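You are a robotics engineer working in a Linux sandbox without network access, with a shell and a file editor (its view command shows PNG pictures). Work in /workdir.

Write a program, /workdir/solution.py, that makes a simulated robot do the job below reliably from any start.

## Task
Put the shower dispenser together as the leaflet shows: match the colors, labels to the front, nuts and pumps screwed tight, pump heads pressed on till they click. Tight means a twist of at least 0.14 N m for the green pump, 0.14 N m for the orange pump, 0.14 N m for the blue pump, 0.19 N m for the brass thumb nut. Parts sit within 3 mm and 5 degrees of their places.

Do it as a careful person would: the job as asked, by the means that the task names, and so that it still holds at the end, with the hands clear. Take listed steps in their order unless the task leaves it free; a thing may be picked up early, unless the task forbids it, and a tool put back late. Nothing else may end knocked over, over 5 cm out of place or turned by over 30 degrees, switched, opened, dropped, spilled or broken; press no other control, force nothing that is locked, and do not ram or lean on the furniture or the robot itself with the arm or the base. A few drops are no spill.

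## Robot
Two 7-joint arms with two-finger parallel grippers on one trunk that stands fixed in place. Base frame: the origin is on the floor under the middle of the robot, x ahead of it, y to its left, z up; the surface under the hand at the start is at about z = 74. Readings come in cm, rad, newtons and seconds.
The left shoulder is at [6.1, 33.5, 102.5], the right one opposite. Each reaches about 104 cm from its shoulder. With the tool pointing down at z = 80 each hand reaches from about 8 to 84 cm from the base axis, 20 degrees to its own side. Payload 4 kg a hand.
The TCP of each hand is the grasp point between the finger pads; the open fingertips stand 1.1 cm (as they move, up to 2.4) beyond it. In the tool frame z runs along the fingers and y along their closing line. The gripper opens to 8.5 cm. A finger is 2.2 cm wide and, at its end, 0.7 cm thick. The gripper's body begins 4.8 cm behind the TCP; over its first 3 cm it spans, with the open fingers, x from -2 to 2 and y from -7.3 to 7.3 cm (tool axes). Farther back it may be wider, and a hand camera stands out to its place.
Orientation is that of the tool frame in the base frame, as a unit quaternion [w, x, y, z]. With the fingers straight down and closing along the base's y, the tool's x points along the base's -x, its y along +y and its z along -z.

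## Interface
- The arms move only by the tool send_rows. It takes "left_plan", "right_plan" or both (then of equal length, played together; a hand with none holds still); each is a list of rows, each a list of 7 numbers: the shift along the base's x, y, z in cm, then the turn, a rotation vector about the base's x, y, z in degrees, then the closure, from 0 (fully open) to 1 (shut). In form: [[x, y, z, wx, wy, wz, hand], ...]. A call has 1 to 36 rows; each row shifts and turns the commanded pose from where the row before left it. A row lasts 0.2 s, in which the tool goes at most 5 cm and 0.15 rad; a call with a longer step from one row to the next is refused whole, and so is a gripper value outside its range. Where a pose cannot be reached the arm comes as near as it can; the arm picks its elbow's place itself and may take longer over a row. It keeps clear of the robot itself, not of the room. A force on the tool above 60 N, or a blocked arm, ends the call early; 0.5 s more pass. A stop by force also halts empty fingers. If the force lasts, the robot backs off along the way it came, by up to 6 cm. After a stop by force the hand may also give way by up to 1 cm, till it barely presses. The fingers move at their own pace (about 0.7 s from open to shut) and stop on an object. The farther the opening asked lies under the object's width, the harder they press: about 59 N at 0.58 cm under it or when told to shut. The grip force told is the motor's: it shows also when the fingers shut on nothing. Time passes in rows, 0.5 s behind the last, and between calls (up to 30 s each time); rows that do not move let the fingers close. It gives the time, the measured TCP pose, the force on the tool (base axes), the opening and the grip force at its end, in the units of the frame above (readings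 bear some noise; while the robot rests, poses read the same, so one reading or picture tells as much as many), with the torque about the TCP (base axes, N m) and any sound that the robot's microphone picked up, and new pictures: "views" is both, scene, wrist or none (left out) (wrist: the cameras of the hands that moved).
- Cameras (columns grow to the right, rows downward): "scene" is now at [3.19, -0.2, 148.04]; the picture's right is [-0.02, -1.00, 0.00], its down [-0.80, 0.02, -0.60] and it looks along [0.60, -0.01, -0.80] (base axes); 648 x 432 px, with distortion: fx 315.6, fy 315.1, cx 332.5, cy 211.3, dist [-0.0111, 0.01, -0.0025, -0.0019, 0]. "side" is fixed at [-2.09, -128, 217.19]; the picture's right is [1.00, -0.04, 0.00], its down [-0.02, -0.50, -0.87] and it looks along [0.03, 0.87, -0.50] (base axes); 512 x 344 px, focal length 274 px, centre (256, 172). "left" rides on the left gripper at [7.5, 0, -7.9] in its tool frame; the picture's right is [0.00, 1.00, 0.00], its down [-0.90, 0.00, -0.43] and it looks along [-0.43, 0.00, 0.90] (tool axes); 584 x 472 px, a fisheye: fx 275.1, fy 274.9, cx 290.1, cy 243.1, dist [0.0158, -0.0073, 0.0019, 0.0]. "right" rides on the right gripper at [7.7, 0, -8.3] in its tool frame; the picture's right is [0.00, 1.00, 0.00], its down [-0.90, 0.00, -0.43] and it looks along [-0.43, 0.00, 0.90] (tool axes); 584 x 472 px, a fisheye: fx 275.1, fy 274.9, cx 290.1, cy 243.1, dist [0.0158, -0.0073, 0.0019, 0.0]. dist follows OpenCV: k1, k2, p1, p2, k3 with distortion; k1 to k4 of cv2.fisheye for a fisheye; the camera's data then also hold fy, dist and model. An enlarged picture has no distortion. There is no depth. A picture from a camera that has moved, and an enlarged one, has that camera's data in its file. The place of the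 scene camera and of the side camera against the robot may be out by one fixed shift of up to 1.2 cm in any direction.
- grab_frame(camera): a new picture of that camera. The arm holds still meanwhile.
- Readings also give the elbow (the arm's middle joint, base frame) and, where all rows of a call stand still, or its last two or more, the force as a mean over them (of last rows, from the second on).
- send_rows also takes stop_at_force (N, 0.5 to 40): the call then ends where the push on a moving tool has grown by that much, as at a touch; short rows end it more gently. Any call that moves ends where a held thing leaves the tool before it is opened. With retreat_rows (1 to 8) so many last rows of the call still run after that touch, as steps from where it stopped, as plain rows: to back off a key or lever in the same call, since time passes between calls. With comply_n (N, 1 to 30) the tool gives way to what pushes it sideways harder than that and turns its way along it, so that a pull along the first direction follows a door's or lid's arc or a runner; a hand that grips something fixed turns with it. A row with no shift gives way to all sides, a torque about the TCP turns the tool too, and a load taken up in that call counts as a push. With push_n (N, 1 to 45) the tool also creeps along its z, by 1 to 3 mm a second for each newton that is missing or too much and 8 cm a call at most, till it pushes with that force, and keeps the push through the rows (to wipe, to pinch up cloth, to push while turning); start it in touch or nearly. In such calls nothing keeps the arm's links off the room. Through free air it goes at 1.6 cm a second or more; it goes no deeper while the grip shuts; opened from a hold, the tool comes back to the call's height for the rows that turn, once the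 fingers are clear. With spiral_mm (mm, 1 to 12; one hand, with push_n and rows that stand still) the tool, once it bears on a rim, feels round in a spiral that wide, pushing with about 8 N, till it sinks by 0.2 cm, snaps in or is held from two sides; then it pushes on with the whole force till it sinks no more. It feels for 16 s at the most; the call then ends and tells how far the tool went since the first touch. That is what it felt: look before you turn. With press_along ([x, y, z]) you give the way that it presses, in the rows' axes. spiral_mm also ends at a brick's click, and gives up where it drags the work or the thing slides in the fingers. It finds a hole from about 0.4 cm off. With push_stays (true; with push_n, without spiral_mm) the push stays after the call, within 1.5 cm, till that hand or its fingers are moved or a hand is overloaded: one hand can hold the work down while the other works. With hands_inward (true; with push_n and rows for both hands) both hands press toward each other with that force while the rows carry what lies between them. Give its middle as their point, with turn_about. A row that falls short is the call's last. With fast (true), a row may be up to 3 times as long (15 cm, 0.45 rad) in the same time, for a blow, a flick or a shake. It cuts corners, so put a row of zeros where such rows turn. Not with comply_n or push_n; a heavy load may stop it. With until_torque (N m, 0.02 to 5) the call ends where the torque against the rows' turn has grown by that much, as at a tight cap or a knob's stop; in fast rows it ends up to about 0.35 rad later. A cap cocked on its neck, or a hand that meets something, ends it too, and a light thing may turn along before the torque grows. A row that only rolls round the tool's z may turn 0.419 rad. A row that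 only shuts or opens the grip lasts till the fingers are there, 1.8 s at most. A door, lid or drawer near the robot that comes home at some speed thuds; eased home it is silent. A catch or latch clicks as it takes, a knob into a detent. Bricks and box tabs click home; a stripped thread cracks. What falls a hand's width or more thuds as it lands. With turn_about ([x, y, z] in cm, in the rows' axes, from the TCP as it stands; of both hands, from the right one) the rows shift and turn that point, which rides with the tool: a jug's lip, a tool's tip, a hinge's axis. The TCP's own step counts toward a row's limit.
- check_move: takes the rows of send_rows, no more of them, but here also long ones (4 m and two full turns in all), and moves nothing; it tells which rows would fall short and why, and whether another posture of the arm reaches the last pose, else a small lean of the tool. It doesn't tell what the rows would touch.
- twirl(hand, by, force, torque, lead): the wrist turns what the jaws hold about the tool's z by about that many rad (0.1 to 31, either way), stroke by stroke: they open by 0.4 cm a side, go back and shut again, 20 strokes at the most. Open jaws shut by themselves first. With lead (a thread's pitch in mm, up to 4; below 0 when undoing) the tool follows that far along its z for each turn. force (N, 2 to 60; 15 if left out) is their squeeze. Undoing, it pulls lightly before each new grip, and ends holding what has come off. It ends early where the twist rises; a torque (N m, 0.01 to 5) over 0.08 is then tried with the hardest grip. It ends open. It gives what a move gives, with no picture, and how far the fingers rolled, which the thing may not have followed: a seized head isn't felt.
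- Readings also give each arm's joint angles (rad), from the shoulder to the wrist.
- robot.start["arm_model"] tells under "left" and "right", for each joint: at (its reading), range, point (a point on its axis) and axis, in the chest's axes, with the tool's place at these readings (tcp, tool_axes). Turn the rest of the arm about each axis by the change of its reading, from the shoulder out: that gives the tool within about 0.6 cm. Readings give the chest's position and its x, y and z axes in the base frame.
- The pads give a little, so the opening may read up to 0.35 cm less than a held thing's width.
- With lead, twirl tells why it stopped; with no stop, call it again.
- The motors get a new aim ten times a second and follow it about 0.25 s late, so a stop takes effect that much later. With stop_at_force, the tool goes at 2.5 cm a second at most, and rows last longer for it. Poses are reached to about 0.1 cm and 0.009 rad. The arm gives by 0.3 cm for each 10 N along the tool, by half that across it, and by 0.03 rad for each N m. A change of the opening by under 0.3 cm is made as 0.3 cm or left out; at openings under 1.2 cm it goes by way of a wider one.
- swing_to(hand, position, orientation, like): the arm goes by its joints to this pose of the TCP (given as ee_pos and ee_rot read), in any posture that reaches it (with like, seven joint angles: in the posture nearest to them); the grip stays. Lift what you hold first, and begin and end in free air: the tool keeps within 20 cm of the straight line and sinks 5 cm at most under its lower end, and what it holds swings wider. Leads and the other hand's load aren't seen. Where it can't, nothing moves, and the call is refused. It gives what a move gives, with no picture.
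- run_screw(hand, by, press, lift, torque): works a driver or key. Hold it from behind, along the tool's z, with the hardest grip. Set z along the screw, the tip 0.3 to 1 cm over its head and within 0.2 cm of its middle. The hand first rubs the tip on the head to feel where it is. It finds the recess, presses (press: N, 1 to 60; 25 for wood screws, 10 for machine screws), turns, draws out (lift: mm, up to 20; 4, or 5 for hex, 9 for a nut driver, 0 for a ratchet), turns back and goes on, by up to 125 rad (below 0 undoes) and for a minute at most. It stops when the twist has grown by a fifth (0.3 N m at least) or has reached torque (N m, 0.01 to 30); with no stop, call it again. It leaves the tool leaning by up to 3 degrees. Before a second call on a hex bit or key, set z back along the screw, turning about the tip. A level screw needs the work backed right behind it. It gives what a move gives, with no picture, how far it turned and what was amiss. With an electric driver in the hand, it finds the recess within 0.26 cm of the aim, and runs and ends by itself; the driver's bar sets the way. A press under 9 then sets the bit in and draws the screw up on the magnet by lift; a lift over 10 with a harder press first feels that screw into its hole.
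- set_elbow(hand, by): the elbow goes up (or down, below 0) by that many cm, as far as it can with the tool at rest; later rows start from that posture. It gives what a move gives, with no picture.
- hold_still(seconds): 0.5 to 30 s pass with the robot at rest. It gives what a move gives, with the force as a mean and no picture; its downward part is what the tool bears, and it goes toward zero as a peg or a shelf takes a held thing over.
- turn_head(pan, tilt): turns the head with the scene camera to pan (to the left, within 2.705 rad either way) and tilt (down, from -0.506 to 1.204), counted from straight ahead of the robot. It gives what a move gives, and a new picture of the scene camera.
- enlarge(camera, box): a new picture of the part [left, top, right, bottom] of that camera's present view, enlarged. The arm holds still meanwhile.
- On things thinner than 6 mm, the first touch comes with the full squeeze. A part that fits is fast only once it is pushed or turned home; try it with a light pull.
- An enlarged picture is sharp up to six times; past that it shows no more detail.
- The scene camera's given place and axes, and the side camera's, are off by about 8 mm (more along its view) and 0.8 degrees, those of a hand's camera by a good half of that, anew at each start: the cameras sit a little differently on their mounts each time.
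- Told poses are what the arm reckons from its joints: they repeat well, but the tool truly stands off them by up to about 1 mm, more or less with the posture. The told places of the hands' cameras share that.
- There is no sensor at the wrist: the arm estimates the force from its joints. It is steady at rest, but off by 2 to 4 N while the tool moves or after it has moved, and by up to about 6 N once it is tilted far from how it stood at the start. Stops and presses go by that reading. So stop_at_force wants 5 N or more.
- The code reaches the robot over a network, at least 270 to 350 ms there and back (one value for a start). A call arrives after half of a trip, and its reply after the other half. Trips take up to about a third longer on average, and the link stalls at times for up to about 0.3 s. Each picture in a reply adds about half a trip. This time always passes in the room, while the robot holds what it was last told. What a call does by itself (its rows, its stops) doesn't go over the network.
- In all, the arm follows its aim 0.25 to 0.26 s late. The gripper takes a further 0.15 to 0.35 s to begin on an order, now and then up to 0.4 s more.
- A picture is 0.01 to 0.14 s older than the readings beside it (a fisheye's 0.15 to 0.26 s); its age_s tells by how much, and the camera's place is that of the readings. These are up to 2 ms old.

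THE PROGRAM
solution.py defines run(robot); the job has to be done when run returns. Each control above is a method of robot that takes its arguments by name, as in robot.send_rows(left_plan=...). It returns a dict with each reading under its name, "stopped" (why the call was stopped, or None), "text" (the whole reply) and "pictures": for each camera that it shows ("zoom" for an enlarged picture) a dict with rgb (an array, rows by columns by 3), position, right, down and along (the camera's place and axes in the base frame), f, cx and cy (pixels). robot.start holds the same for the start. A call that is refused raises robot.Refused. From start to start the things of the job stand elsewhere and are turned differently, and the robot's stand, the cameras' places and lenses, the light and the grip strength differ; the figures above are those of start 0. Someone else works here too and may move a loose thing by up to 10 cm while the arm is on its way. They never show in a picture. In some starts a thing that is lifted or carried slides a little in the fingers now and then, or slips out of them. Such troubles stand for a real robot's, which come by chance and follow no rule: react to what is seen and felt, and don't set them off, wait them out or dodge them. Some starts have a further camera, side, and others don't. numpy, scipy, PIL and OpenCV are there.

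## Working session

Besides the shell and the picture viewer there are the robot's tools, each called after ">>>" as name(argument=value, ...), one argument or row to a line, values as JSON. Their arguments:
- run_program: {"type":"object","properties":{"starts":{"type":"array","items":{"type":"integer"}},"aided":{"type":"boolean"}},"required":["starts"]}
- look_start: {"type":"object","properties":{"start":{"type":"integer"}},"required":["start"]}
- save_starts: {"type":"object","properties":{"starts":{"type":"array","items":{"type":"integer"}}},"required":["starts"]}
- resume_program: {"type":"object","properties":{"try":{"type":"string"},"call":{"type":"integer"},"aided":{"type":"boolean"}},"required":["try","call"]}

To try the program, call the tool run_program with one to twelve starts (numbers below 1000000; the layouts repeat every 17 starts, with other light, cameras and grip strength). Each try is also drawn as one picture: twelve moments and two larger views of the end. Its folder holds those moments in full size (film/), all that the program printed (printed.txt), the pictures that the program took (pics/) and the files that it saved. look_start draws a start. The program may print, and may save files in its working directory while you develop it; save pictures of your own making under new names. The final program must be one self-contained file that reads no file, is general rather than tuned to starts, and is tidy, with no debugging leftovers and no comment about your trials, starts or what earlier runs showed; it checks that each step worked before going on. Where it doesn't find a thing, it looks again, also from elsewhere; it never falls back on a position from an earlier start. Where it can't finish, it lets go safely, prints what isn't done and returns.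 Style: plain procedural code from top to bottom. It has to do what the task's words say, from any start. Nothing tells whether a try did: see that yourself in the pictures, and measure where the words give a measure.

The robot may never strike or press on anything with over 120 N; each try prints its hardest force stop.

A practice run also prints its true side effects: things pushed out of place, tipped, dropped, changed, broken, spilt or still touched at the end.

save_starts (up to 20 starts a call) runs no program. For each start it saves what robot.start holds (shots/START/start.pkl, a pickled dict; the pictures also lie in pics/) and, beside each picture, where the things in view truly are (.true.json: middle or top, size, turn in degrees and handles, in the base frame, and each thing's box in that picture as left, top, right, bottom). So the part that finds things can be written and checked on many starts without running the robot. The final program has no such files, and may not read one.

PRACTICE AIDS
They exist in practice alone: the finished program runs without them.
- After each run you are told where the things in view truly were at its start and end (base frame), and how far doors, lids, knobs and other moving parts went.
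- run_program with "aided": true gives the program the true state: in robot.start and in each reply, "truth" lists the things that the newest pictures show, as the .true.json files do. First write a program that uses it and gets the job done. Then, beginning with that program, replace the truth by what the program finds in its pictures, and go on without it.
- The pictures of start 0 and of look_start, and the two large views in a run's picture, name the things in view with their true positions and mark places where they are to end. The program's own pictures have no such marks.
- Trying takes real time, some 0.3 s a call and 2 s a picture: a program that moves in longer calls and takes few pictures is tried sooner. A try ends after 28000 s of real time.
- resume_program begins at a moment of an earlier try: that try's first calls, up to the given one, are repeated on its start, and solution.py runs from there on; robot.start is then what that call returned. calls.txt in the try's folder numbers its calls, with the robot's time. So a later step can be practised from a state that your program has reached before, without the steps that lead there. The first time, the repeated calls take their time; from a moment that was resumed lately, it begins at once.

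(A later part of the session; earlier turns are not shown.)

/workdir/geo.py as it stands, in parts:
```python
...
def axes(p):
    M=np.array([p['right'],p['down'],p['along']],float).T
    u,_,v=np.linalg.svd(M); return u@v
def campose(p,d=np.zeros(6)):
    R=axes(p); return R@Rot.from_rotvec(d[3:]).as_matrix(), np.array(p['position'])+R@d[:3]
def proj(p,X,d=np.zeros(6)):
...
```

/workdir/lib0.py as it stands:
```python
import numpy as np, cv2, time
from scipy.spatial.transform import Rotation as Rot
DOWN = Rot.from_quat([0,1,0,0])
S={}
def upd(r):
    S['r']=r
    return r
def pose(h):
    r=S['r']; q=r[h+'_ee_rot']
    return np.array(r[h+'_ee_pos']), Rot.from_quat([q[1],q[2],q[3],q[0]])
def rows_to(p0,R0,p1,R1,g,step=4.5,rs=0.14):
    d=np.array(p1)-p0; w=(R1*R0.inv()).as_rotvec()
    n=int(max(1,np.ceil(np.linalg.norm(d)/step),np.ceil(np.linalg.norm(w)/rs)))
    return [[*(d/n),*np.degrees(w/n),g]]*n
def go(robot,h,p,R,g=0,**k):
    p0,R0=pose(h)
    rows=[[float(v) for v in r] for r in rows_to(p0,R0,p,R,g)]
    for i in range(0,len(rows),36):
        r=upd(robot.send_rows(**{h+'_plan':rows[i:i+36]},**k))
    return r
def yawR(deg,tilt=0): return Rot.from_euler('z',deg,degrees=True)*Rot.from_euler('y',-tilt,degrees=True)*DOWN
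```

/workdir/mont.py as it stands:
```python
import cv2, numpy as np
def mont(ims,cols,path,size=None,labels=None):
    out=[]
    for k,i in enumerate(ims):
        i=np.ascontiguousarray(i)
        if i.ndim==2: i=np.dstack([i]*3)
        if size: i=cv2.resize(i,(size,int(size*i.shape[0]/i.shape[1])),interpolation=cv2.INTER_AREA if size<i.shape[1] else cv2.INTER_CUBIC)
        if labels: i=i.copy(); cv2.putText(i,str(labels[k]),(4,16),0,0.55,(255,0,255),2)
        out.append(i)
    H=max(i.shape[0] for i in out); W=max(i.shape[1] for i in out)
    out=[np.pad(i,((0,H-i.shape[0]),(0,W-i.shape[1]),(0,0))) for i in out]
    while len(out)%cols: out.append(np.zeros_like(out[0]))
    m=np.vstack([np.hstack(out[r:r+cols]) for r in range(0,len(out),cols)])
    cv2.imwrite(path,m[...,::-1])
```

View /workdir/pics/t.png

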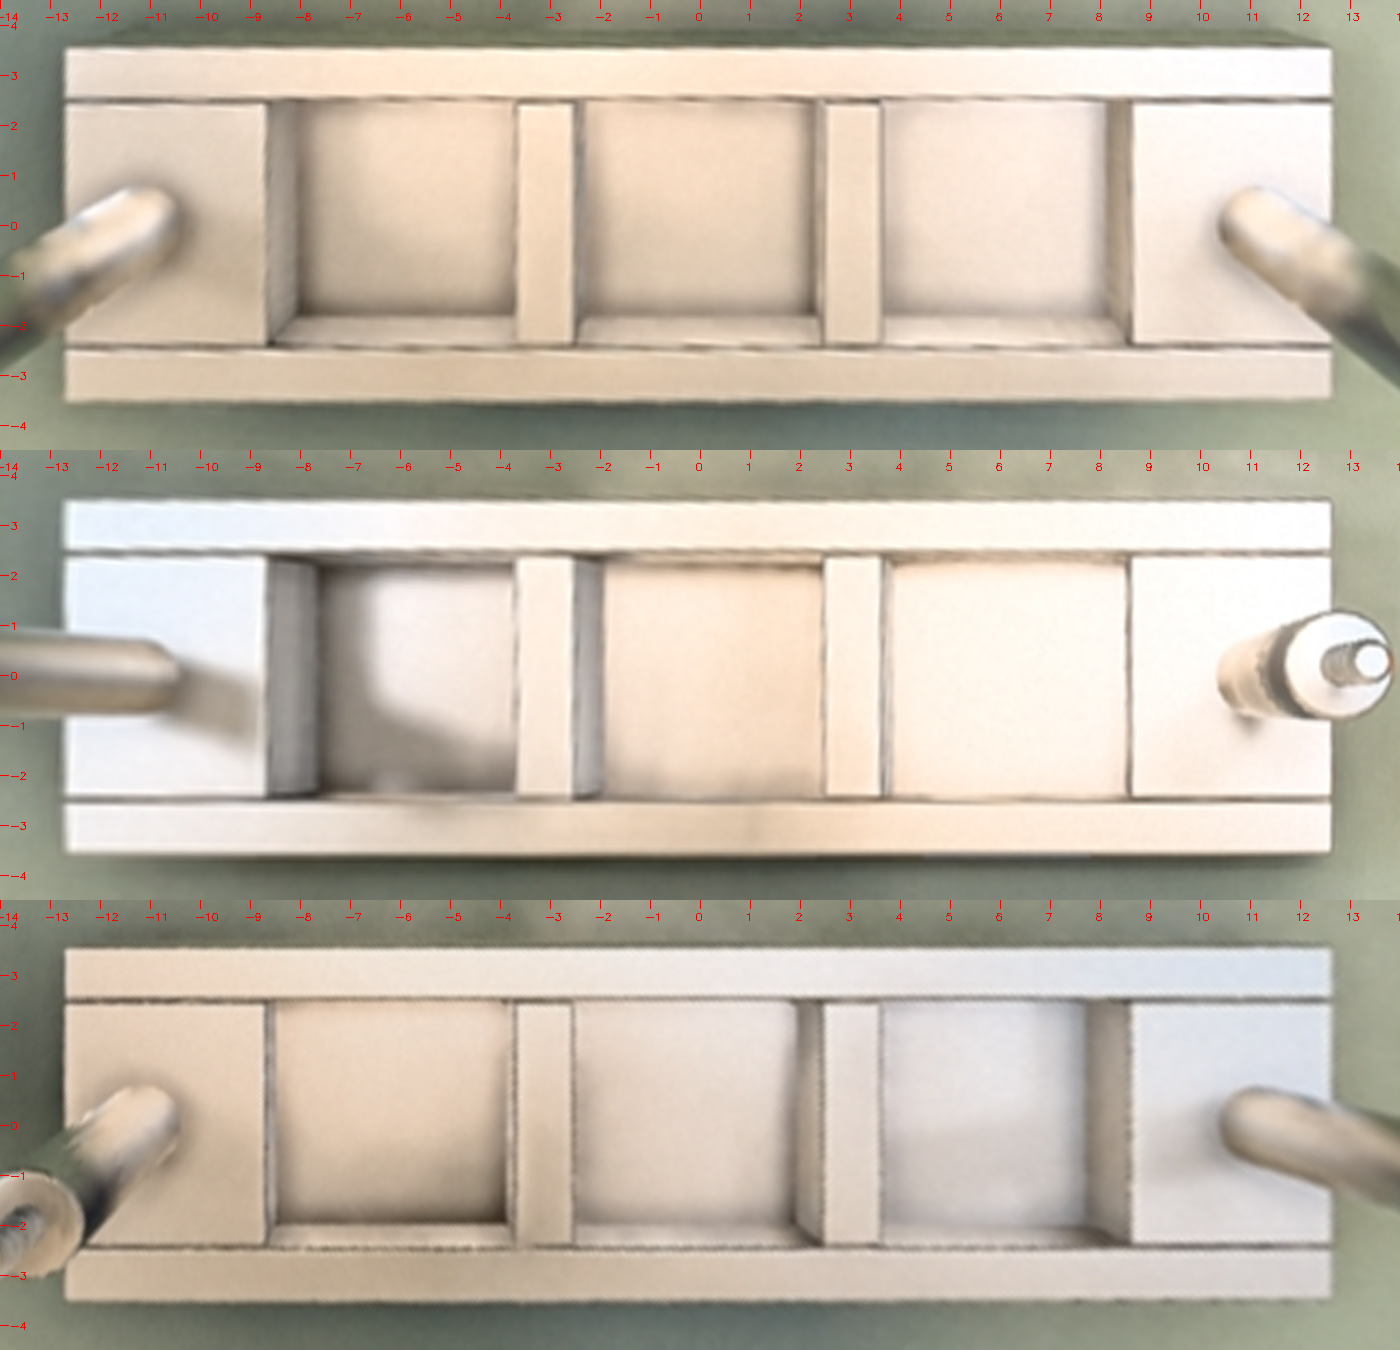

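```bash
cd /workdir; mkdir -p src; cat > src/10_base.py <<'E'
import cv2
import numpy as np
from scipy.spatial import cKDTree
from scipy.spatial.transform import Rotation

UP = np.array([0.0, 0.0, 1.0])


# ---------------------------------------------------------------- poses (4 x 4 matrices, cm)

def pose(position=(0, 0, 0), yaw=0.0, turn=None):
    """A pose from a position and either a yaw in degrees or a rotation vector."""
    m = np.eye(4)
    m[:3, :3] = Rotation.from_rotvec(np.radians(yaw) * UP if turn is None else turn).as_matrix()
    m[:3, 3] = position
    return m


def apply(m, points):
    return np.asarray(points, float) @ m[:3, :3].T + m[:3, 3]


def inverse(m):
    return np.linalg.inv(m)


def nudge(m, step):
    """The pose shifted by step[:3] and turned about its own origin by step[3:], in outer axes."""
    out = pose(m[:3, 3] + step[:3], turn=step[3:])
    out[:3, :3] = out[:3, :3] @ m[:3, :3]
    return out


def difference(a, b):
    """The step that takes pose b to pose a."""
    return np.r_[a[:3, 3] - b[:3, 3], Rotation.from_matrix(a[:3, :3] @ b[:3, :3].T).as_rotvec()]


def yaw_of(m):
    return np.degrees(np.arctan2(m[1, 0] - m[0, 1], m[0, 0] + m[1, 1]))


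def lean_of(m):
    return np.degrees(np.arccos(np.clip(m[2, 2], -1, 1)))


def wrap(degrees, period=360.0):
    return (degrees + period / 2) % period - period / 2


def unit(v):
    return v / np.maximum(np.linalg.norm(v, axis=-1, keepdims=True), 1e-9)


# ---------------------------------------------------------------- shapes

def prism(z0, z1, hx, hy=None, corner=None, at=(0, 0), frame=None, edges="tbs"):
    """An upright prism on a rounded rectangle; with hx alone, a cylinder.
    edges names those that show: t top, b bottom, s sides."""
    hy, corner = (hx, hx) if hy is None else (hy, corner or 0.0)
    place = (np.eye(4) if frame is None else frame) @ pose((*at, (z0 + z1) / 2))
    return {"place": place, "back": inverse(place), "half": np.array([hx, hy, (z1 - z0) / 2]),
            "corner": corner, "edges": edges}


def outline(part, step):
    """Points and tangents round a prism's cross-section."""
    r = part["corner"]
    a, b = part["half"][:2] - r
    points, tangents = [], []
    for k, (sx, sy) in enumerate([(1, 1), (-1, 1), (-1, -1), (1, -1)]):
        if r > 0:
            n = max(int(np.pi / 2 * r / step), 3 if a + b == 0 else 1)
            angle = (k + (np.arange(n) + 0.5) / n) * np.pi / 2
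            points.append(np.c_[sx * a + r * np.cos(angle), sy * b + r * np.sin(angle)])
            tangents.append(np.c_[-np.sin(angle), np.cos(angle)])
        run = np.array([-sy, 0.0] if k % 2 == 0 else [0.0, sx])
        length = 2 * (a if k % 2 == 0 else b)
        n = int(np.ceil(length / step))
        if n:
            start = np.array([sx * a, sy * b]) + r * np.array([run[1], -run[0]])
            points.append(start + np.outer((np.arange(n) + 0.5) / n * length, run))
            tangents.append(np.tile(run, (n, 1)))
    return np.pad(np.vstack(points), ((0, 0), (0, 1))), np.pad(np.vstack(tangents), ((0, 0), (0, 1)))


def make_shape(solids, holes=(), step=0.3):
    points, tangents = [np.zeros((0, 3))], [np.zeros((0, 3))]
    for part in [*solids, *holes]:
        rim, run = outline(part, step)
        for letter, sign in (("t", 1), ("b", -1)):
            if letter in part["edges"]:
                points.append(apply(part["place"], rim + sign * part["half"] * UP))
                tangents.append(run @ part["place"][:3, :3].T)
    return {"solids": solids, "holes": holes, "step": step,
            "points": np.vstack(points), "tangents": np.vstack(tangents)}


def prism_distance(part, points):
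    q = np.abs(apply(part["back"], points)) - part["half"] + [part["corner"], part["corner"], 0]
    x, y, z = q[..., 0], q[..., 1], q[..., 2]
    flat = np.hypot(np.maximum(x, 0), np.maximum(y, 0)) + np.minimum(np.maximum(x, y), 0) - part["corner"]
    return np.hypot(np.maximum(flat, 0), np.maximum(z, 0)) + np.minimum(np.maximum(flat, z), 0)


def distance(shape, points):
    """Signed distance from points (in the shape's frame) to the shape."""
    d = np.min([prism_distance(part, points) for part in shape["solids"]], axis=0)
    for hole in shape["holes"]:
        wider = dict(hole, half=hole["half"] + [0, 0, 0.05])
        d = np.maximum(d, -prism_distance(wider, points))
    return d


RAY = np.r_[0.0, np.geomspace(0.08, 14.0, 26)]


def hidden(things, points, eye):
    """Which points are hidden from the eye by any of the things, given as (shape, pose)."""
    along = points[:, None] + unit(eye - points)[:, None] * RAY[:, None]
    out = np.zeros(len(points), bool)
    for shape, place in things:
        out |= distance(shape, apply(inverse(place), along)).min(axis=1) < -0.015
    return out


def visible_edges(shape, eye):
    """Points and tangents of the edges that an eye (in the shape's frame) sees, and which are outlines."""
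    points, tangents = [shape["points"]], [shape["tangents"]]
    for part in shape["solids"]:
        if "s" not in part["edges"]:
            continue
        ex, ey, _ = apply(part["back"], eye)
        r = part["corner"]
        centres = (part["half"][:2] - r) * np.array([[1, 1], [-1, 1], [-1, -1], [1, -1]])
        away = centres - [ex, ey]
        span = np.linalg.norm(away, axis=1)
        if span.min() < r + 0.2 or (abs(ex) < part["half"][0] and abs(ey) < part["half"][1]):
            continue
        bearing = np.arctan2(away[:, 1], away[:, 0])
        n = max(int(2 * part["half"][2] / shape["step"]), 2)
        heights = ((np.arange(n) + 0.5) / n * 2 - 1) * part["half"][2]
        for side in (1, -1):
            touch = bearing + side * np.arcsin(r / span)
            k = np.argmax(side * wrap(touch - np.arctan2(-ey, -ex), 2 * np.pi))
            spot = centres[k] + side * r * np.array([-np.sin(touch[k]), np.cos(touch[k])])
            points.append(apply(part["place"], np.c_[np.tile(spot, (n, 1)), heights]))
            tangents.append(np.tile(part["place"][:3, 2], (n, 1)))
    points, tangents = np.vstack(points), np.vstack(tangents)
    keep = ~hidden([(shape, np.eye(4))], points, eye)
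    points, tangents = points[keep], tangents[keep]
    beyond = points[:, None] - unit(eye - points)[:, None] * RAY[1:16, None]
    return points, tangents, distance(shape, beyond).min(axis=1) > -0.005
E
cat > src/30_fit.py <<'E'


# ---------------------------------------------------------------- pictures and edge fitting

def project(view, points):
    q = apply(inverse(view["camera"]), points)
    return q[..., :2] / np.maximum(q[..., 2:], 0.5) * view["f"] + view["centre"]


def back_project(view, pixels, height):
    """Where the rays through these pixels meet the level plane at this height."""
    pixels = np.asarray(pixels, float)
    rays = np.concatenate([(pixels - view["centre"]) / view["f"], np.ones(pixels.shape[:-1] + (1,))], -1)
    rays = rays @ view["camera"][:3, :3].T
    eye = view["camera"][:3, 3]
    return eye + rays * (height - eye[2]) / np.minimum(rays[..., 2:], -1e-3)


def inside(view, pixels, margin=2):
    h, w = view["rgb"].shape[:2]
    return np.all((pixels >= margin) & (pixels <= np.array([w, h]) - 1 - margin), axis=-1)


def sample(image, pixels):
    flat = np.asarray(pixels, np.float32).reshape(-1, 2)
    grid = np.pad(flat, ((0, -len(flat) % 256 + 256), (0, 0))).reshape(-1, 256, 2)
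    out = cv2.remap(image, grid, None, cv2.INTER_LINEAR, borderMode=cv2.BORDER_REPLICATE)
    return out.reshape(-1, *image.shape[2:])[:len(flat)].reshape(np.shape(pixels)[:-1] + image.shape[2:])


def edges_in_view(view, shape, place, others):
    """The shape's edge points (in its own frame) and tangents that should show in the view."""
    eye = view["camera"][:3, 3]
    points, tangents, outer = visible_edges(shape, apply(inverse(place), eye))
    pixels = project(view, apply(place, points))
    keep = inside(view, pixels, 4)
    if outer.any():
        gap = cKDTree(pixels[outer]).query(pixels)[0]
        spacing = shape["step"] * view["f"] / np.linalg.norm(eye - place[:3, 3])
        keep &= outer | (gap > np.hypot(3.0, spacing / 2))
    keep[keep] = ~hidden([*view["blind"], *others], apply(place, points[keep]), eye)
    return points[keep], tangents[keep]


def match_edges(view, points, tangents, reach):
    """Searches across each edge point, up to reach pixels away, for the edge in the picture.
    Gives its offset, its strength, and how a shift of the point changes the offset."""
    pixels = project(view, points)
    run = unit(project(view, points + 0.02 * tangents) - pixels)
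    across = np.c_[run[:, 1], -run[:, 0]]
    offsets = np.arange(-np.ceil(reach) - 1.5, np.ceil(reach) + 1.75, 0.5)
    line = pixels[:, None] + across[:, None] * offsets[:, None]
    profile = np.mean([sample(view["smooth"], line + s * run[:, None]) for s in (-1.5, 0, 1.5)], axis=0)
    slope = np.linalg.norm(profile[:, 2:] - profile[:, :-2], axis=2)
    before, middle, after = slope[:, :-2], slope[:, 1:-1], slope[:, 2:]
    offsets = offsets[2:-2]
    merit = np.sqrt(middle) * (middle >= before) * (middle > after) * np.exp(-0.5 * (offsets / reach) ** 2)
    at = np.arange(len(points)), merit.argmax(axis=1)
    bend = np.minimum(before[at] - 2 * middle[at] + after[at], -1e-6)
    offset = offsets[at[1]] + np.clip(0.25 * (before[at] - after[at]) / bend, -0.25, 0.25)
    shift = np.stack([np.sum((project(view, points + 0.01 * axis) - pixels) * across, axis=1) / 0.01
                      for axis in np.eye(3)], axis=1)
    return offset, middle[at] * (merit[at] > 0), shift


def fit(shape, start, views, spread, reach, others=(), axes=None):
    """Moves a shape from its start pose onto the edges in the views.
    spread: how far each of the six freedoms may be off (cm, degrees), along axes if given.
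    reach: how far to search, in cm. Gives the pose and the share of edge points that it explains."""
    basis = np.kron(np.eye(2), np.eye(3) if axes is None else axes[:3, :3])
    prior = basis @ np.diag(1 / np.maximum(np.r_[spread[:3], np.radians(spread[3:])], 1e-5) ** 2) @ basis.T
    place, share = start, 0.0
    for stage, part in enumerate((1.0, 0.7, 0.5, 0.35, 0.2, 0.1, 0.0, 0.0)):
        if stage % 3 == 0:
            seen = [edges_in_view(view, shape, place, others) for view in views]
        rows, misses, strengths, scales = [], [], [], []
        for view, (points, tangents) in zip(views, seen):
            if len(points) < 4:
                continue
            points = apply(place, points)
            per_cm = view["f"] / np.median(np.linalg.norm(points - view["camera"][:3, 3], axis=1))
            span = max(part * reach * per_cm, 2.5)
            offset, strength, shift = match_edges(view, points, tangents @ place[:3, :3].T, span)
            rows.append(np.c_[shift, np.cross(points - place[:3, 3], shift)])
            misses.append(offset)
            strengths.append(strength)
            scales.append(np.full(len(offset), span / 4))
        if not rows:
            return start, 0.0
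        rows, miss, strength, scale = np.vstack(rows), *map(np.concatenate, (misses, strengths, scales))
        step = np.zeros(6)
        for soften in (3.0, 2.0, 1.0, 1.0):
            weight = strength ** 2 / (strength ** 2 + 36) / (1 + ((miss - rows @ step) / (soften * scale)) ** 2)
            weighted = rows.T * weight / (3 * scale) ** 2
            step = np.linalg.solve(weighted @ rows + prior, weighted @ miss + prior @ difference(start, place))
        place = nudge(place, step)
        share = np.sum((strength > 2.5) & (np.abs(miss - rows @ step) < 1.3)) / max(len(miss), 20)
    return place, share
E
cat > dev.py <<'E'
import pickle, glob, json
for f in ('10_base','30_fit'): exec(open(f'/workdir/src/{f}.py').read())
from mont import mont
from scipy.optimize import least_squares
def told(p):
    M=np.array([p['right'],p['down'],p['along']],float).T
    u,_,v=np.linalg.svd(M); m=np.eye(4); m[:3,:3]=u@v; m[:3,3]=p['position']; return m
def mkview(p,d=np.zeros(6)):
    return dict(rgb=p['rgb'],smooth=cv2.GaussianBlur(p['rgb'].astype(np.float32),(0,0),0.7),f=p['f'],centre=np.array([p['cx'],p['cy']]),told=told(p),camera=told(p)@pose(d[:3],turn=d[3:]),blind=[])
def overlay(view,things,zoom=1,crop=True,size=None):
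    pts=[]
    for shape,place in things:
        P,T=edges_in_view(view,shape,place,[]); pts.append(project(view,apply(place,P)))
    pts=np.vstack(pts); im=view['rgb']; o=np.zeros(2)
    if crop and len(pts):
        c=(pts.min(0)+pts.max(0))/2; h=(pts.max(0)-pts.min(0)).max()/2+8
        o=c-h; zoom=(size or 400)/(2*h); n=size or 400
        im=cv2.warpAffine(im,np.array([[zoom,0,-o[0]*zoom],[0,zoom,-o[1]*zoom]]),(n,n),flags=cv2.INTER_CUBIC)
    else: im=im.copy()
    for u in (pts-o)*zoom: cv2.circle(im,(int(u[0]*16),int(u[1]*16)),18,(255,0,0) ,-1,cv2.LINE_AA,4)
    return im
def geofit(items,g0,build,free,dfree=None,d=None,reach=(6,4,3,2.5,2.5),verbose=True):
    """items: list of (shape key, pose-name, views). g0: dict of params. build(g)->{key:(shape,place)}"""
    g=dict(g0)
    for R in reach:
        obs=[]; B=build(g)
        for key,views in items:
            shape,place=B[key]
            for v in views:
                if 'd0' in g: v['camera']=v['told']@pose([g['d0'],g['d1'],g['d2']],turn=np.radians([g['d3'],g['d4'],g['d5']]))
                P,T=edges_in_view(v,shape,place,[])
                if len(P)<3: continue
                W=apply(place,P); TW=T@place[:3,:3].T
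                off,st,_=match_edges(v,W,TW,R)
                px=project(v,W); run=unit(project(v,W+0.02*TW)-px); ac=np.c_[run[:,1],-run[:,0]]
                k=st>2.5
                obs.append((key,v,(px+ac*off[:,None])[k],ac[k],st[k]))
        def res(x):
            gg=dict(g); gg.update(zip(free,x)); B=build(gg); out=[]
            for key,v,px,ac,st in obs:
                if 'd0' in gg: v['camera']=v['told']@pose([gg['d0'],gg['d1'],gg['d2']],turn=np.radians([gg['d3'],gg['d4'],gg['d5']]))
                shape,place=B[key]
                P,T,_=visible_edges(shape,apply(inverse(place),v['camera'][:3,3]))
                W=apply(place,P); q=project(v,W); run=unit(project(v,W+0.02*T@place[:3,:3].T)-q); a=np.c_[run[:,1],-run[:,0]]
                j=cKDTree(np.c_[q,a*10]).query(np.c_[px,ac*10])[1]
                out.append(np.sum((px-q[j])*a[j],1)*np.sqrt(st**2/(st**2+36)))
            return np.concatenate(out)
        x=np.array([g[k] for k in free],float); r0=res(x)
        J=np.stack([(res(x+0.004*e)-r0)/0.004 for e in np.eye(len(x))],1); J[np.abs(J)>150]=0
        s=np.zeros(len(x))
        for _ in range(8):
            w=1/(1+((r0+J@s)/(R/4))**2); s=-np.linalg.solve((J.T*w)@J+np.eye(len(x))*5,(J.T*w)@r0)
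        g.update(zip(free,x+s))
    if verbose: print(' '.join(f'{k}={g[k]:.3f}' for k in free),'| med',np.median(np.abs(r0+J@s)).round(2),len(r0))
    return g
E
cat > m2.py <<'E'
from dev import *
L={l['name']:l for l in pickle.load(open('log003.pkl','rb'))}
d=np.load('d1_right.npy')
V={n:mkview(l['pic'],d) for n,l in L.items() if n[-1]!='f'}
def holder(g):
    return make_shape([prism(0,g['hb'],g['hx'],g['hy'],0)]+[prism(g['hb'],g['hp'],g['rp'],at=(s*g['px'],0),edges='ts') for s in (1,-1)]+[prism(g['hp'],g['hs'],g['rs'],at=(s*g['px'],0),edges='ts') for s in (1,-1)],
       [prism(g['fl'],g['hb'],g['pk'],g['pk'],0,at=(k*g['pitch'],0)) for k in (-1,0,1)],step=0.4)
def pump(g):
    return make_shape([prism(0,g['ch'],g['cr']),prism(g['ch'],g['kh'],g['kr'],edges='ts'),prism(g['kh'],g['sh'],g['sr'],edges='ts')],step=0.15)
def nut(g):
    return make_shape([prism(0,g['nh'],g['nr'])],[prism(0,g['nh'],g['ni'],edges='t')],step=0.15)
def bottle(g):
    return make_shape([prism(0,g['b1'],g['bx'],g['bx'],g['bc']),prism(g['b1'],g['b2'],g['bs'],g['bs'],g['bc2'],edges='t'),prism(g['b2'],g['b3'],g['bn'],edges='ts')],[prism(5,g['b3'],g['bi'],edges='t')],step=0.3)
def bar(g):
    return make_shape([prism(0,g['lh'],g['lx'],g['ly'],0)],[prism(0,g['lh'],g['lr'],at=(k*g['pitch'],0)) for k in (-1,0,1)]+[prism(0,g['lh'],g['ls'],at=(k*g['px'],0)) for k in (-1,1)],step=0.3)
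g=dict(hb=2.8,hx=12.8,hy=3.6,hp=11.4,rp=.75,px=11.2,hs=13.2,rs=.3,fl=0.6,pk=2.5,pitch=6.2,X=58.26,Y=4.2,A=93.25,Z=74,
  ch=1.8,cr=1.57,kh=2.9,kr=.75,sh=4.1,sr=.36,PX=68.03,PY=-32.29,PZ=84,nh=1.5,nr=1.25,ni=.3,NX=49.08,NY=-12.99,
  b1=10.2,bx=2.4,bc=.5,b2=10.6,bs=2.1,bc2=.4,b3=13.2,bn=1.2,bi=.95,BX=48.05,BY=-0.9,BA=38,lh=.9,lx=12.8,ly=2.2,lr=1.35,ls=.4,LX=44.9,LY=27.6,LA=113)
g.update({f'd{i}':d[i] if i<3 else np.degrees(d[i]) for i in range(6)})
def build(g): return dict(h=(holder(g),pose((g['X'],g['Y'],g['Z']),g['A'])),p=(pump(g),pose((g['PX'],g['PY'],g['PZ']))),n=(nut(g),pose((g['NX'],g['NY'],g['Z']))),b=(bottle(g),pose((g['BX'],g['BY'],g['Z']),g['BA'])),l=(bar(g),pose((g['LX'],g['LY'],g['Z']),g['LA'])))
if __name__=='__main__':
    it=dict(h=['h0w','h1w','h3w','h0z','h3z','aw'],p=['p0z','p1z','p2z','p0w'],n=['n1z','n1w','n2w','h0w'],b=['h0w','h1w','h3w','aw'],l=['h0w','h1w','h3w'])
    I=lambda k:[(k,[V[n] for n in it[k]])]
    g=geofit(I('h'),g,build,'hb hp rp px hs rs fl pk pitch X Y A hx hy'.split())
    g=geofit(I('p'),g,build,'ch cr kh kr sh sr PX PY'.split(),reach=(15,10,6,4,3))
    g=geofit(I('n'),g,build,'nh nr ni NX NY'.split())
    g=geofit(I('b'),g,build,'b1 bx bc b2 bs b3 bn bi BX BY BA'.split())
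    g=geofit(I('l'),g,build,'lh lx ly lr ls LX LY LA'.split())
    B=build(g); pickle.dump(g,open('g.pkl','wb'))
    mont([overlay(V[n],[B[k]],size=430) for k in 'hpnb' for n in it[k][:3]]+[overlay(V[n],[B['l']],size=430) for n in it['l']]+[overlay(V['aw'],[B['b']],size=430)],4,'pics/t.png')
E
time python3 m2.py
```

```text
hb=2.815 hp=11.208 rp=0.783 px=11.192 hs=13.303 rs=0.164 fl=0.752 pk=2.559 pitch=6.213 X=58.291 Y=4.149 A=93.312 hx=12.753 hy=3.537 | med 0.37 2743
ch=1.969 cr=1.532 kh=3.162 kr=0.749 sh=4.069 sr=0.388 PX=68.014 PY=-32.281 | med 0.96 680
nh=1.543 nr=1.206 ni=0.324 NX=49.112 NY=-13.015 | med 0.47 374
b1=9.557 bx=2.358 bc=0.624 b2=10.073 bs=1.991 b3=13.317 bn=1.103 bi=0.876 BX=48.085 BY=-0.955 BA=37.794 | med 0.46 837
lh=0.936 lx=12.837 ly=2.205 lr=1.356 ls=0.307 LX=44.943 LY=27.627 LA=113.451 | med 0.16 618
real	0m11.297s
user	0m11.082s
sys	0m0.319s
```

View /workdir/pics/t.png

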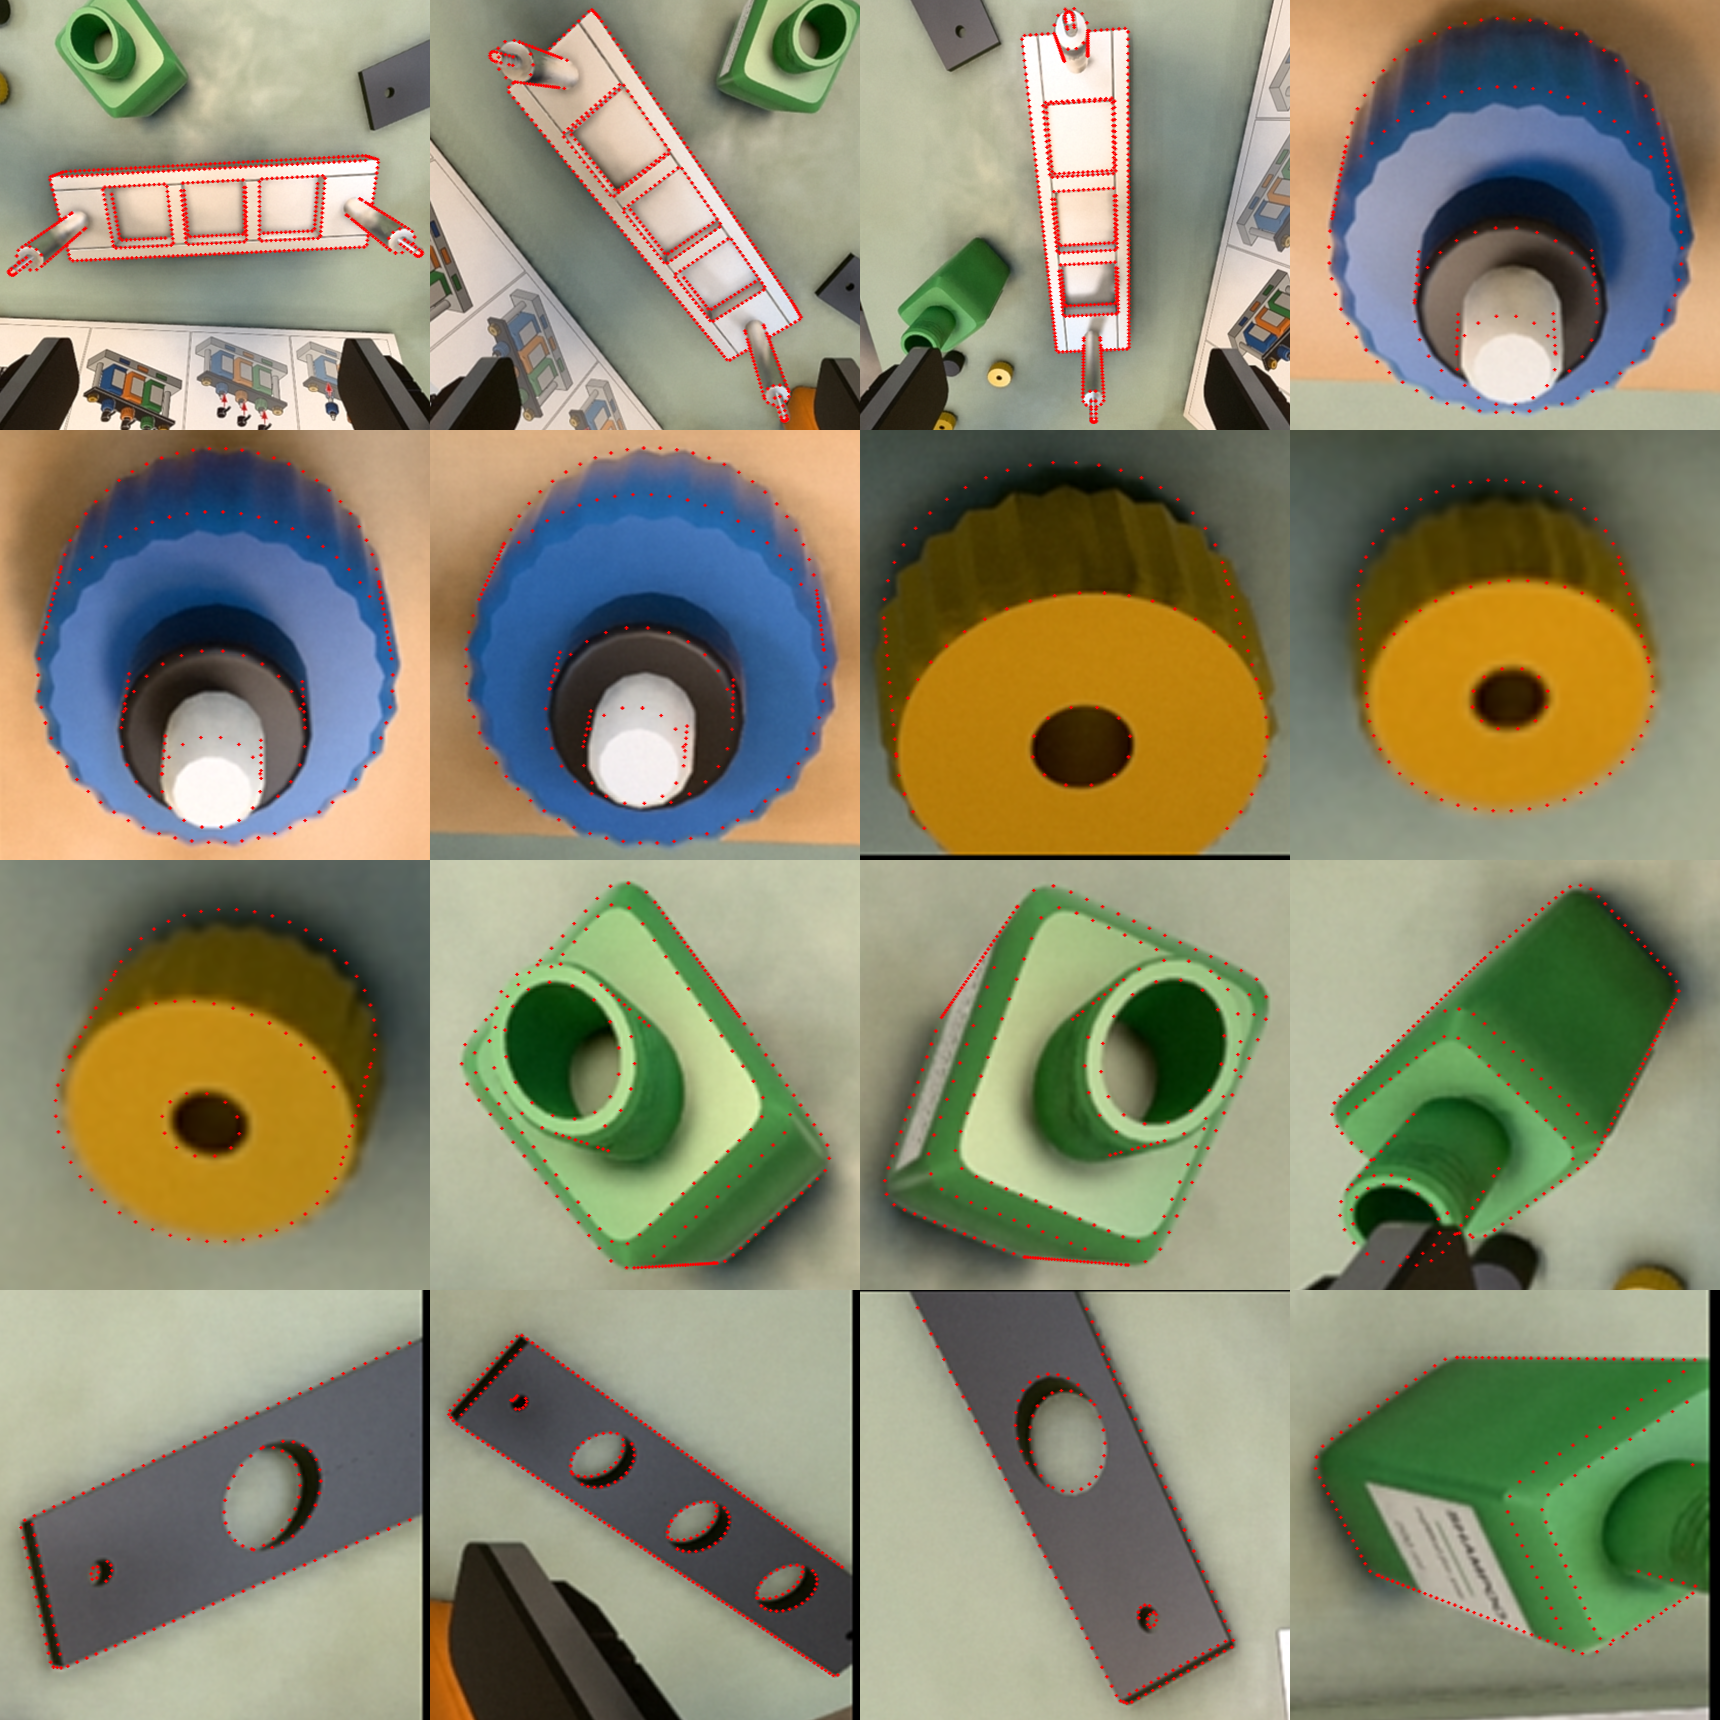

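```bash
cd /workdir; cat lib0.py > solution.py; cat >> solution.py <<'E'
import pickle
LOG=[]
def shot(robot,h,name,box=None):
    r=robot.enlarge(camera=h,box=box) if box else robot.grab_frame(camera=h)
    p=r['pictures']['zoom' if box else h]
    LOG.append(dict(name=name,hand=h,pic=p,state={k:v for k,v in S['r'].items() if k not in('pictures','text')}))
    return r
def goy(robot,p,yaw,g,**k):
    p0,R0=pose('right'); y0=S['yaw']; S['yaw']=yaw
    n=int(max(1,np.ceil(np.linalg.norm(np.array(p)-p0)/4),np.ceil(abs(yaw-y0)/8)))
    ps=[p0+(np.array(p)-p0)*i/n for i in range(n+1)]; Rs=[R0]+[yawR(y0+(yaw-y0)*i/n) for i in range(1,n+1)]
    rows=[[*map(float,ps[i+1]-ps[i]),*map(float,np.degrees((Rs[i+1]*Rs[i].inv()).as_rotvec())),g] for i in range(n)]
    for i in range(0,n,36): r=upd(robot.send_rows(right_plan=rows[i:i+36],**k))
    return r
def pr(t,r): print(t,r['time'],r['right_ee_pos'],r['right_ee_rot'],'F',r['right_ft_force'],r['right_torque'],r['right_finger_gap'],r['right_grasp_force'],r['stopped'])
def run(robot):
    upd(robot.start); S['yaw']=0
    go(robot,'left',[45,30,112],DOWN)
    x=np.array([0,0.423,-0.906]); z=np.array([0,-0.906,-0.423]); q=Rot.from_matrix(np.c_[x,np.cross(z,x),z]).as_quat()
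    r=upd(robot.swing_to(hand='left',position=[50,4,108],orientation=[float(q[3]),*map(float,q[:3])])); print(r['text'])
    r=goy(robot,[49,-13.05,90],-180,0); pr('a',r)
    for i in range(2): pr('zero',upd(robot.send_rows(right_plan=[[0,0,0,0,0,0,0]])))
    for i in range(4): pr('corr',goy(robot,[49,-13.05,90],-180,0))
    for dx in (.05,.05,.05,-.05,-.05,-.05,.2,-.2): pr('step%g'%dx,upd(robot.send_rows(right_plan=[[dx,dx,dx,0,0,0,0]])))
    pr('hold',upd(robot.hold_still(seconds=1)))
    for name,p,yaw,zt,gap,lift in [('nut',[49.05,-13.05],-180,76.7,2.5,0),('head',[47.35+.0,-30.2],-176,76.7,2.4,0),('pump',[68,-32.3],-182,86.7,3.2,3),('bottle',[48.05,-0.95],-232,83.6,4.8,4)]:
        if name=='head': p=[47.35+1.3*np.cos(np.radians(4)),-30.2+1.3*np.sin(np.radians(4))]
        if name=='bottle': go(robot,'left',pose('left')[0]+[0,14,0],pose('left')[1])
        go_=1-(gap+2)/8.5
        goy(robot,[*p,99],yaw,go_)
        r=goy(robot,[*p,zt+2],yaw,go_); 
        r=goy(robot,[*p,zt],yaw,go_,stop_at_force=8); pr(name+' down',r)
        r=upd(robot.send_rows(right_plan=[[0,0,0,0,0,0,1]])); pr(name+' grip',r)
        r=goy(robot,[*p,100],yaw,1); pr(name+' up',r)
        shot(robot,'right',name+'_hand',[170,130,410,370])
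        r=goy(robot,[50,-6,106.5+lift],-270,1); pr(name+' show',r)
        if name=='nut': print(r['text']); shot(robot,'left','grip_side',[110,80,470,440])
        shot(robot,'left',name+'_side',[245,200,335,290] if name in('nut','head') else [200,150,380,330])
        if name!='bottle':
            r=goy(robot,[50,-6,116+lift],-270,1)
            shot(robot,'left',name+'_under',[240,300,340,400] if name!='pump' else [220,270,360,410])
        goy(robot,[*p,100],yaw,1)
        goy(robot,[*p,zt+1],yaw,1)
        r=goy(robot,[*p,zt-0.3],yaw,1,stop_at_force=5); pr(name+' set',r); print(r['text'][:300])
        upd(robot.send_rows(right_plan=[[0,0,0,0,0,0,go_]]))
        goy(robot,[*p,99],yaw,go_)
    pickle.dump(LOG,open('log.pkl','wb'))
E
```

```text
(no output)
```

>>> run_program(
  starts=[0],
)

```text
start 0: the program ran to its end; ended at 145 s after 78 calls; force stops 0; side effects: none; picture: runs/004_start0/film.png
truly, at the start (base frame, cm): dispenser holder middle [58.2, 4.0, 80.6], turned 93.0 degrees; green shampoo bottle middle [48.0, -1.1, 80.6], turned 38.0 degrees; orange conditioner bottle middle [57.6, 27.9, 80.6], turned 136.0 degrees; blue body wash bottle middle [68.0, 29.8, 80.6], turned 103.0 degrees; lock bar middle [44.9, 27.4, 74.4], turned 113.0 degrees; green pump middle [67.9, -37.6, 82.1], turned -92.0 degrees; pump head middle [42.9, -12.4, 74.9], turned -62.0 degrees; orange pump middle [68.2, -27.2, 82.1], turned -92.0 degrees; pump head middle [47.3, -30.3, 74.9], turned -86.0 degrees; blue pump middle [68.0, -32.4, 82.1], turned -92.0 degrees; pump head middle [47.4, -36.0, 74.9], turned -86.0 degrees; brass thumb nut middle [49.0, -13.2, 74.7], turned -20.0 degrees; brass thumb nut middle [41.6, -20.5, 74.7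], turned -107.0 degrees; shower dispenser leaflet middle [80.2, 1.2, 87.3], turned -92.0 degrees; pump drying stand middle [68.0, -32.4, 79.0], turned -92.0 degrees
truly, at the end (base frame, cm): dispenser holder middle [58.2, 4.0, 80.6], turned 93.0 degrees; green shampoo bottle middle [48.2, -1.1, 80.6], turned 38.0 degrees; orange conditioner bottle middle [57.6, 27.9, 80.6], turned 136.0 degrees; blue body wash bottle middle [68.0, 29.8, 80.6], turned 103.0 degrees; lock bar middle [44.9, 27.4, 74.4], turned 113.0 degrees; green pump middle [67.8, -37.6, 82.1], turned -92.0 degrees; pump head middle [42.9, -12.4, 74.9], turned -62.0 degrees; orange pump middle [68.1, -27.2, 82.1], turned -91.0 degrees; pump head middle [47.2, -30.2, 74.9], turned -85.0 degrees; blue pump middle [67.9, -32.3, 82.1], turned -91.0 degrees; pump head middle [47.4, -36.0, 74.9], turned -86.0 degrees; brass thumb nut middle [49.2, -13.1, 74.7], turned -20.0 degrees; brass thumb nut middle [41.6, -20.5, 74.7], turned -107.0 degrees; shower dispenser leaflet middle [80.2, 1.2, 87.3], turned -92.0 degrees; pump drying stand middle [68.0, -32.4, 79.0], turned -92.0 degrees
left_ft_force: [-3.2, 0.1, 0.6]
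left_torque: [0.05, -0.17, 0.61]
left_finger_gap: 8.51
left_grasp_force: 0.0
left_joint angles: [-0.065, 0.471, -0.122, 1.747, -1.187, 1.246, -0.993]
left_elbow: [24.99, 34.79, 140
pump down 101.2 [68.05, -32.36, 87.44] [-0.001, 1.0, -0.02, 0.003] F [1.0, 1.9, 1.5] [-0.4, 0.15, -0.21] 5.24 0.1 stopped in row 1 (right hand): the force on the tool changed by as much as was asked; the commanded pose now lies on the row's line, as far along as the tool got
pump grip 103.1 [68.02, -32.28, 87.59] [-0.003, 1.0, -0.02, 0.003] F [0.6, 2.0, 3.5] [-0.24, 0.08, -0.29] 3.2 58.7 None
pump up 104.7 [67.94, -32.38, 99.88] [0.002, 1.0, -0.015, -0.001] F [0.2, 2.0, -0.1] [-0.49, 0.0, -0.18] 3.2 58.4 None
pump show 108.5 [50.0, -5.99, 109.47] [-0.003, -0.707, 0.708, 0.001] F [0.8, 1.1, 0.0] [-0.38, 0.11, -0.19] 3.2 58.7 None
pump set 117.2 [67.99, -32.29, 87.59] [0.003, 1.0, -0.018, 0.002] F [-0.9, 2.7, 0.4] [-0.49, -0.15, -0.09] 3.2 59.0 stopped in row 1 (right hand): the force on the tool changed by as much as was asked; the commanded pose now lies on the row's line, as far along as the tool got
time: 117.2
left_ee_pos: [50.03, 3.96, 107.98]
left_ee_rot: [0.38, 0.598, 0.596, -0.378]
left_ft_force: [-2.0, -0.5, 0.2]
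left_torque: [0.13, -0.1, 0.37]
left_finger_gap: 8.51
left_grasp_force: 0.0
left_joint angles: [-0.065, 0.471, -0.122, 1.747, -1.187, 1.246, -0.993]
left_elbow: [24.99, 34.79, 14
bottle down 129.7 [48.01, -0.98, 83.57] [-0.001, 0.9, -0.436, -0.002] F [0.5, 0.7, 1.3] [-0.21, 0.14, -0.12] 6.88 0.0 None
bottle grip 131.8 [48.01, -0.97, 83.62] [-0.001, 0.9, -0.436, -0.002] F [0.5, 0.9, 1.3] [-0.25, 0.13, -0.12] 4.81 57.4 None
bottle up 133.7 [48.09, -1.0, 100.01] [0.003, 0.898, -0.44, 0.002] F [1.0, 1.3, -1.9] [-0.36, 0.08, 0.1] 4.81 57.6 None
bottle show 136.0 [49.99, -5.98, 110.48] [-0.004, 0.709, -0.705, 0.001] F [0.9, 1.9, -0.4] [-0.37, 0.23, -0.14] 4.81 58.2 None
bottle set 141.9 [48.07, -1.0, 83.62] [0.001, 0.898, -0.439, 0.0] F [0.3, 2.2, 2.1] [-0.4, 0.02, -0.04] 4.81 57.8 stopped in row 1 (right hand): the force on the tool changed by as much as was asked; the commanded pose now lies on the row's line, as far along as the tool got
time: 141.9
left_ee_pos: [50.03, 17.94, 108.03]
left_ee_rot: [0.38, 0.598, 0.596, -0.378]
left_ft_force: [-1.6, 0.1, 0.0]
left_torque: [0.13, -0.01, 0.33]
left_finger_gap: 8.51
left_grasp_force: 0.2
left_joint angles: [-0.311, 0.503, -0.033, 1.686, -1.042, 1.52, -0.902]
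left_elbow: [25.1, 39.71, 139
```

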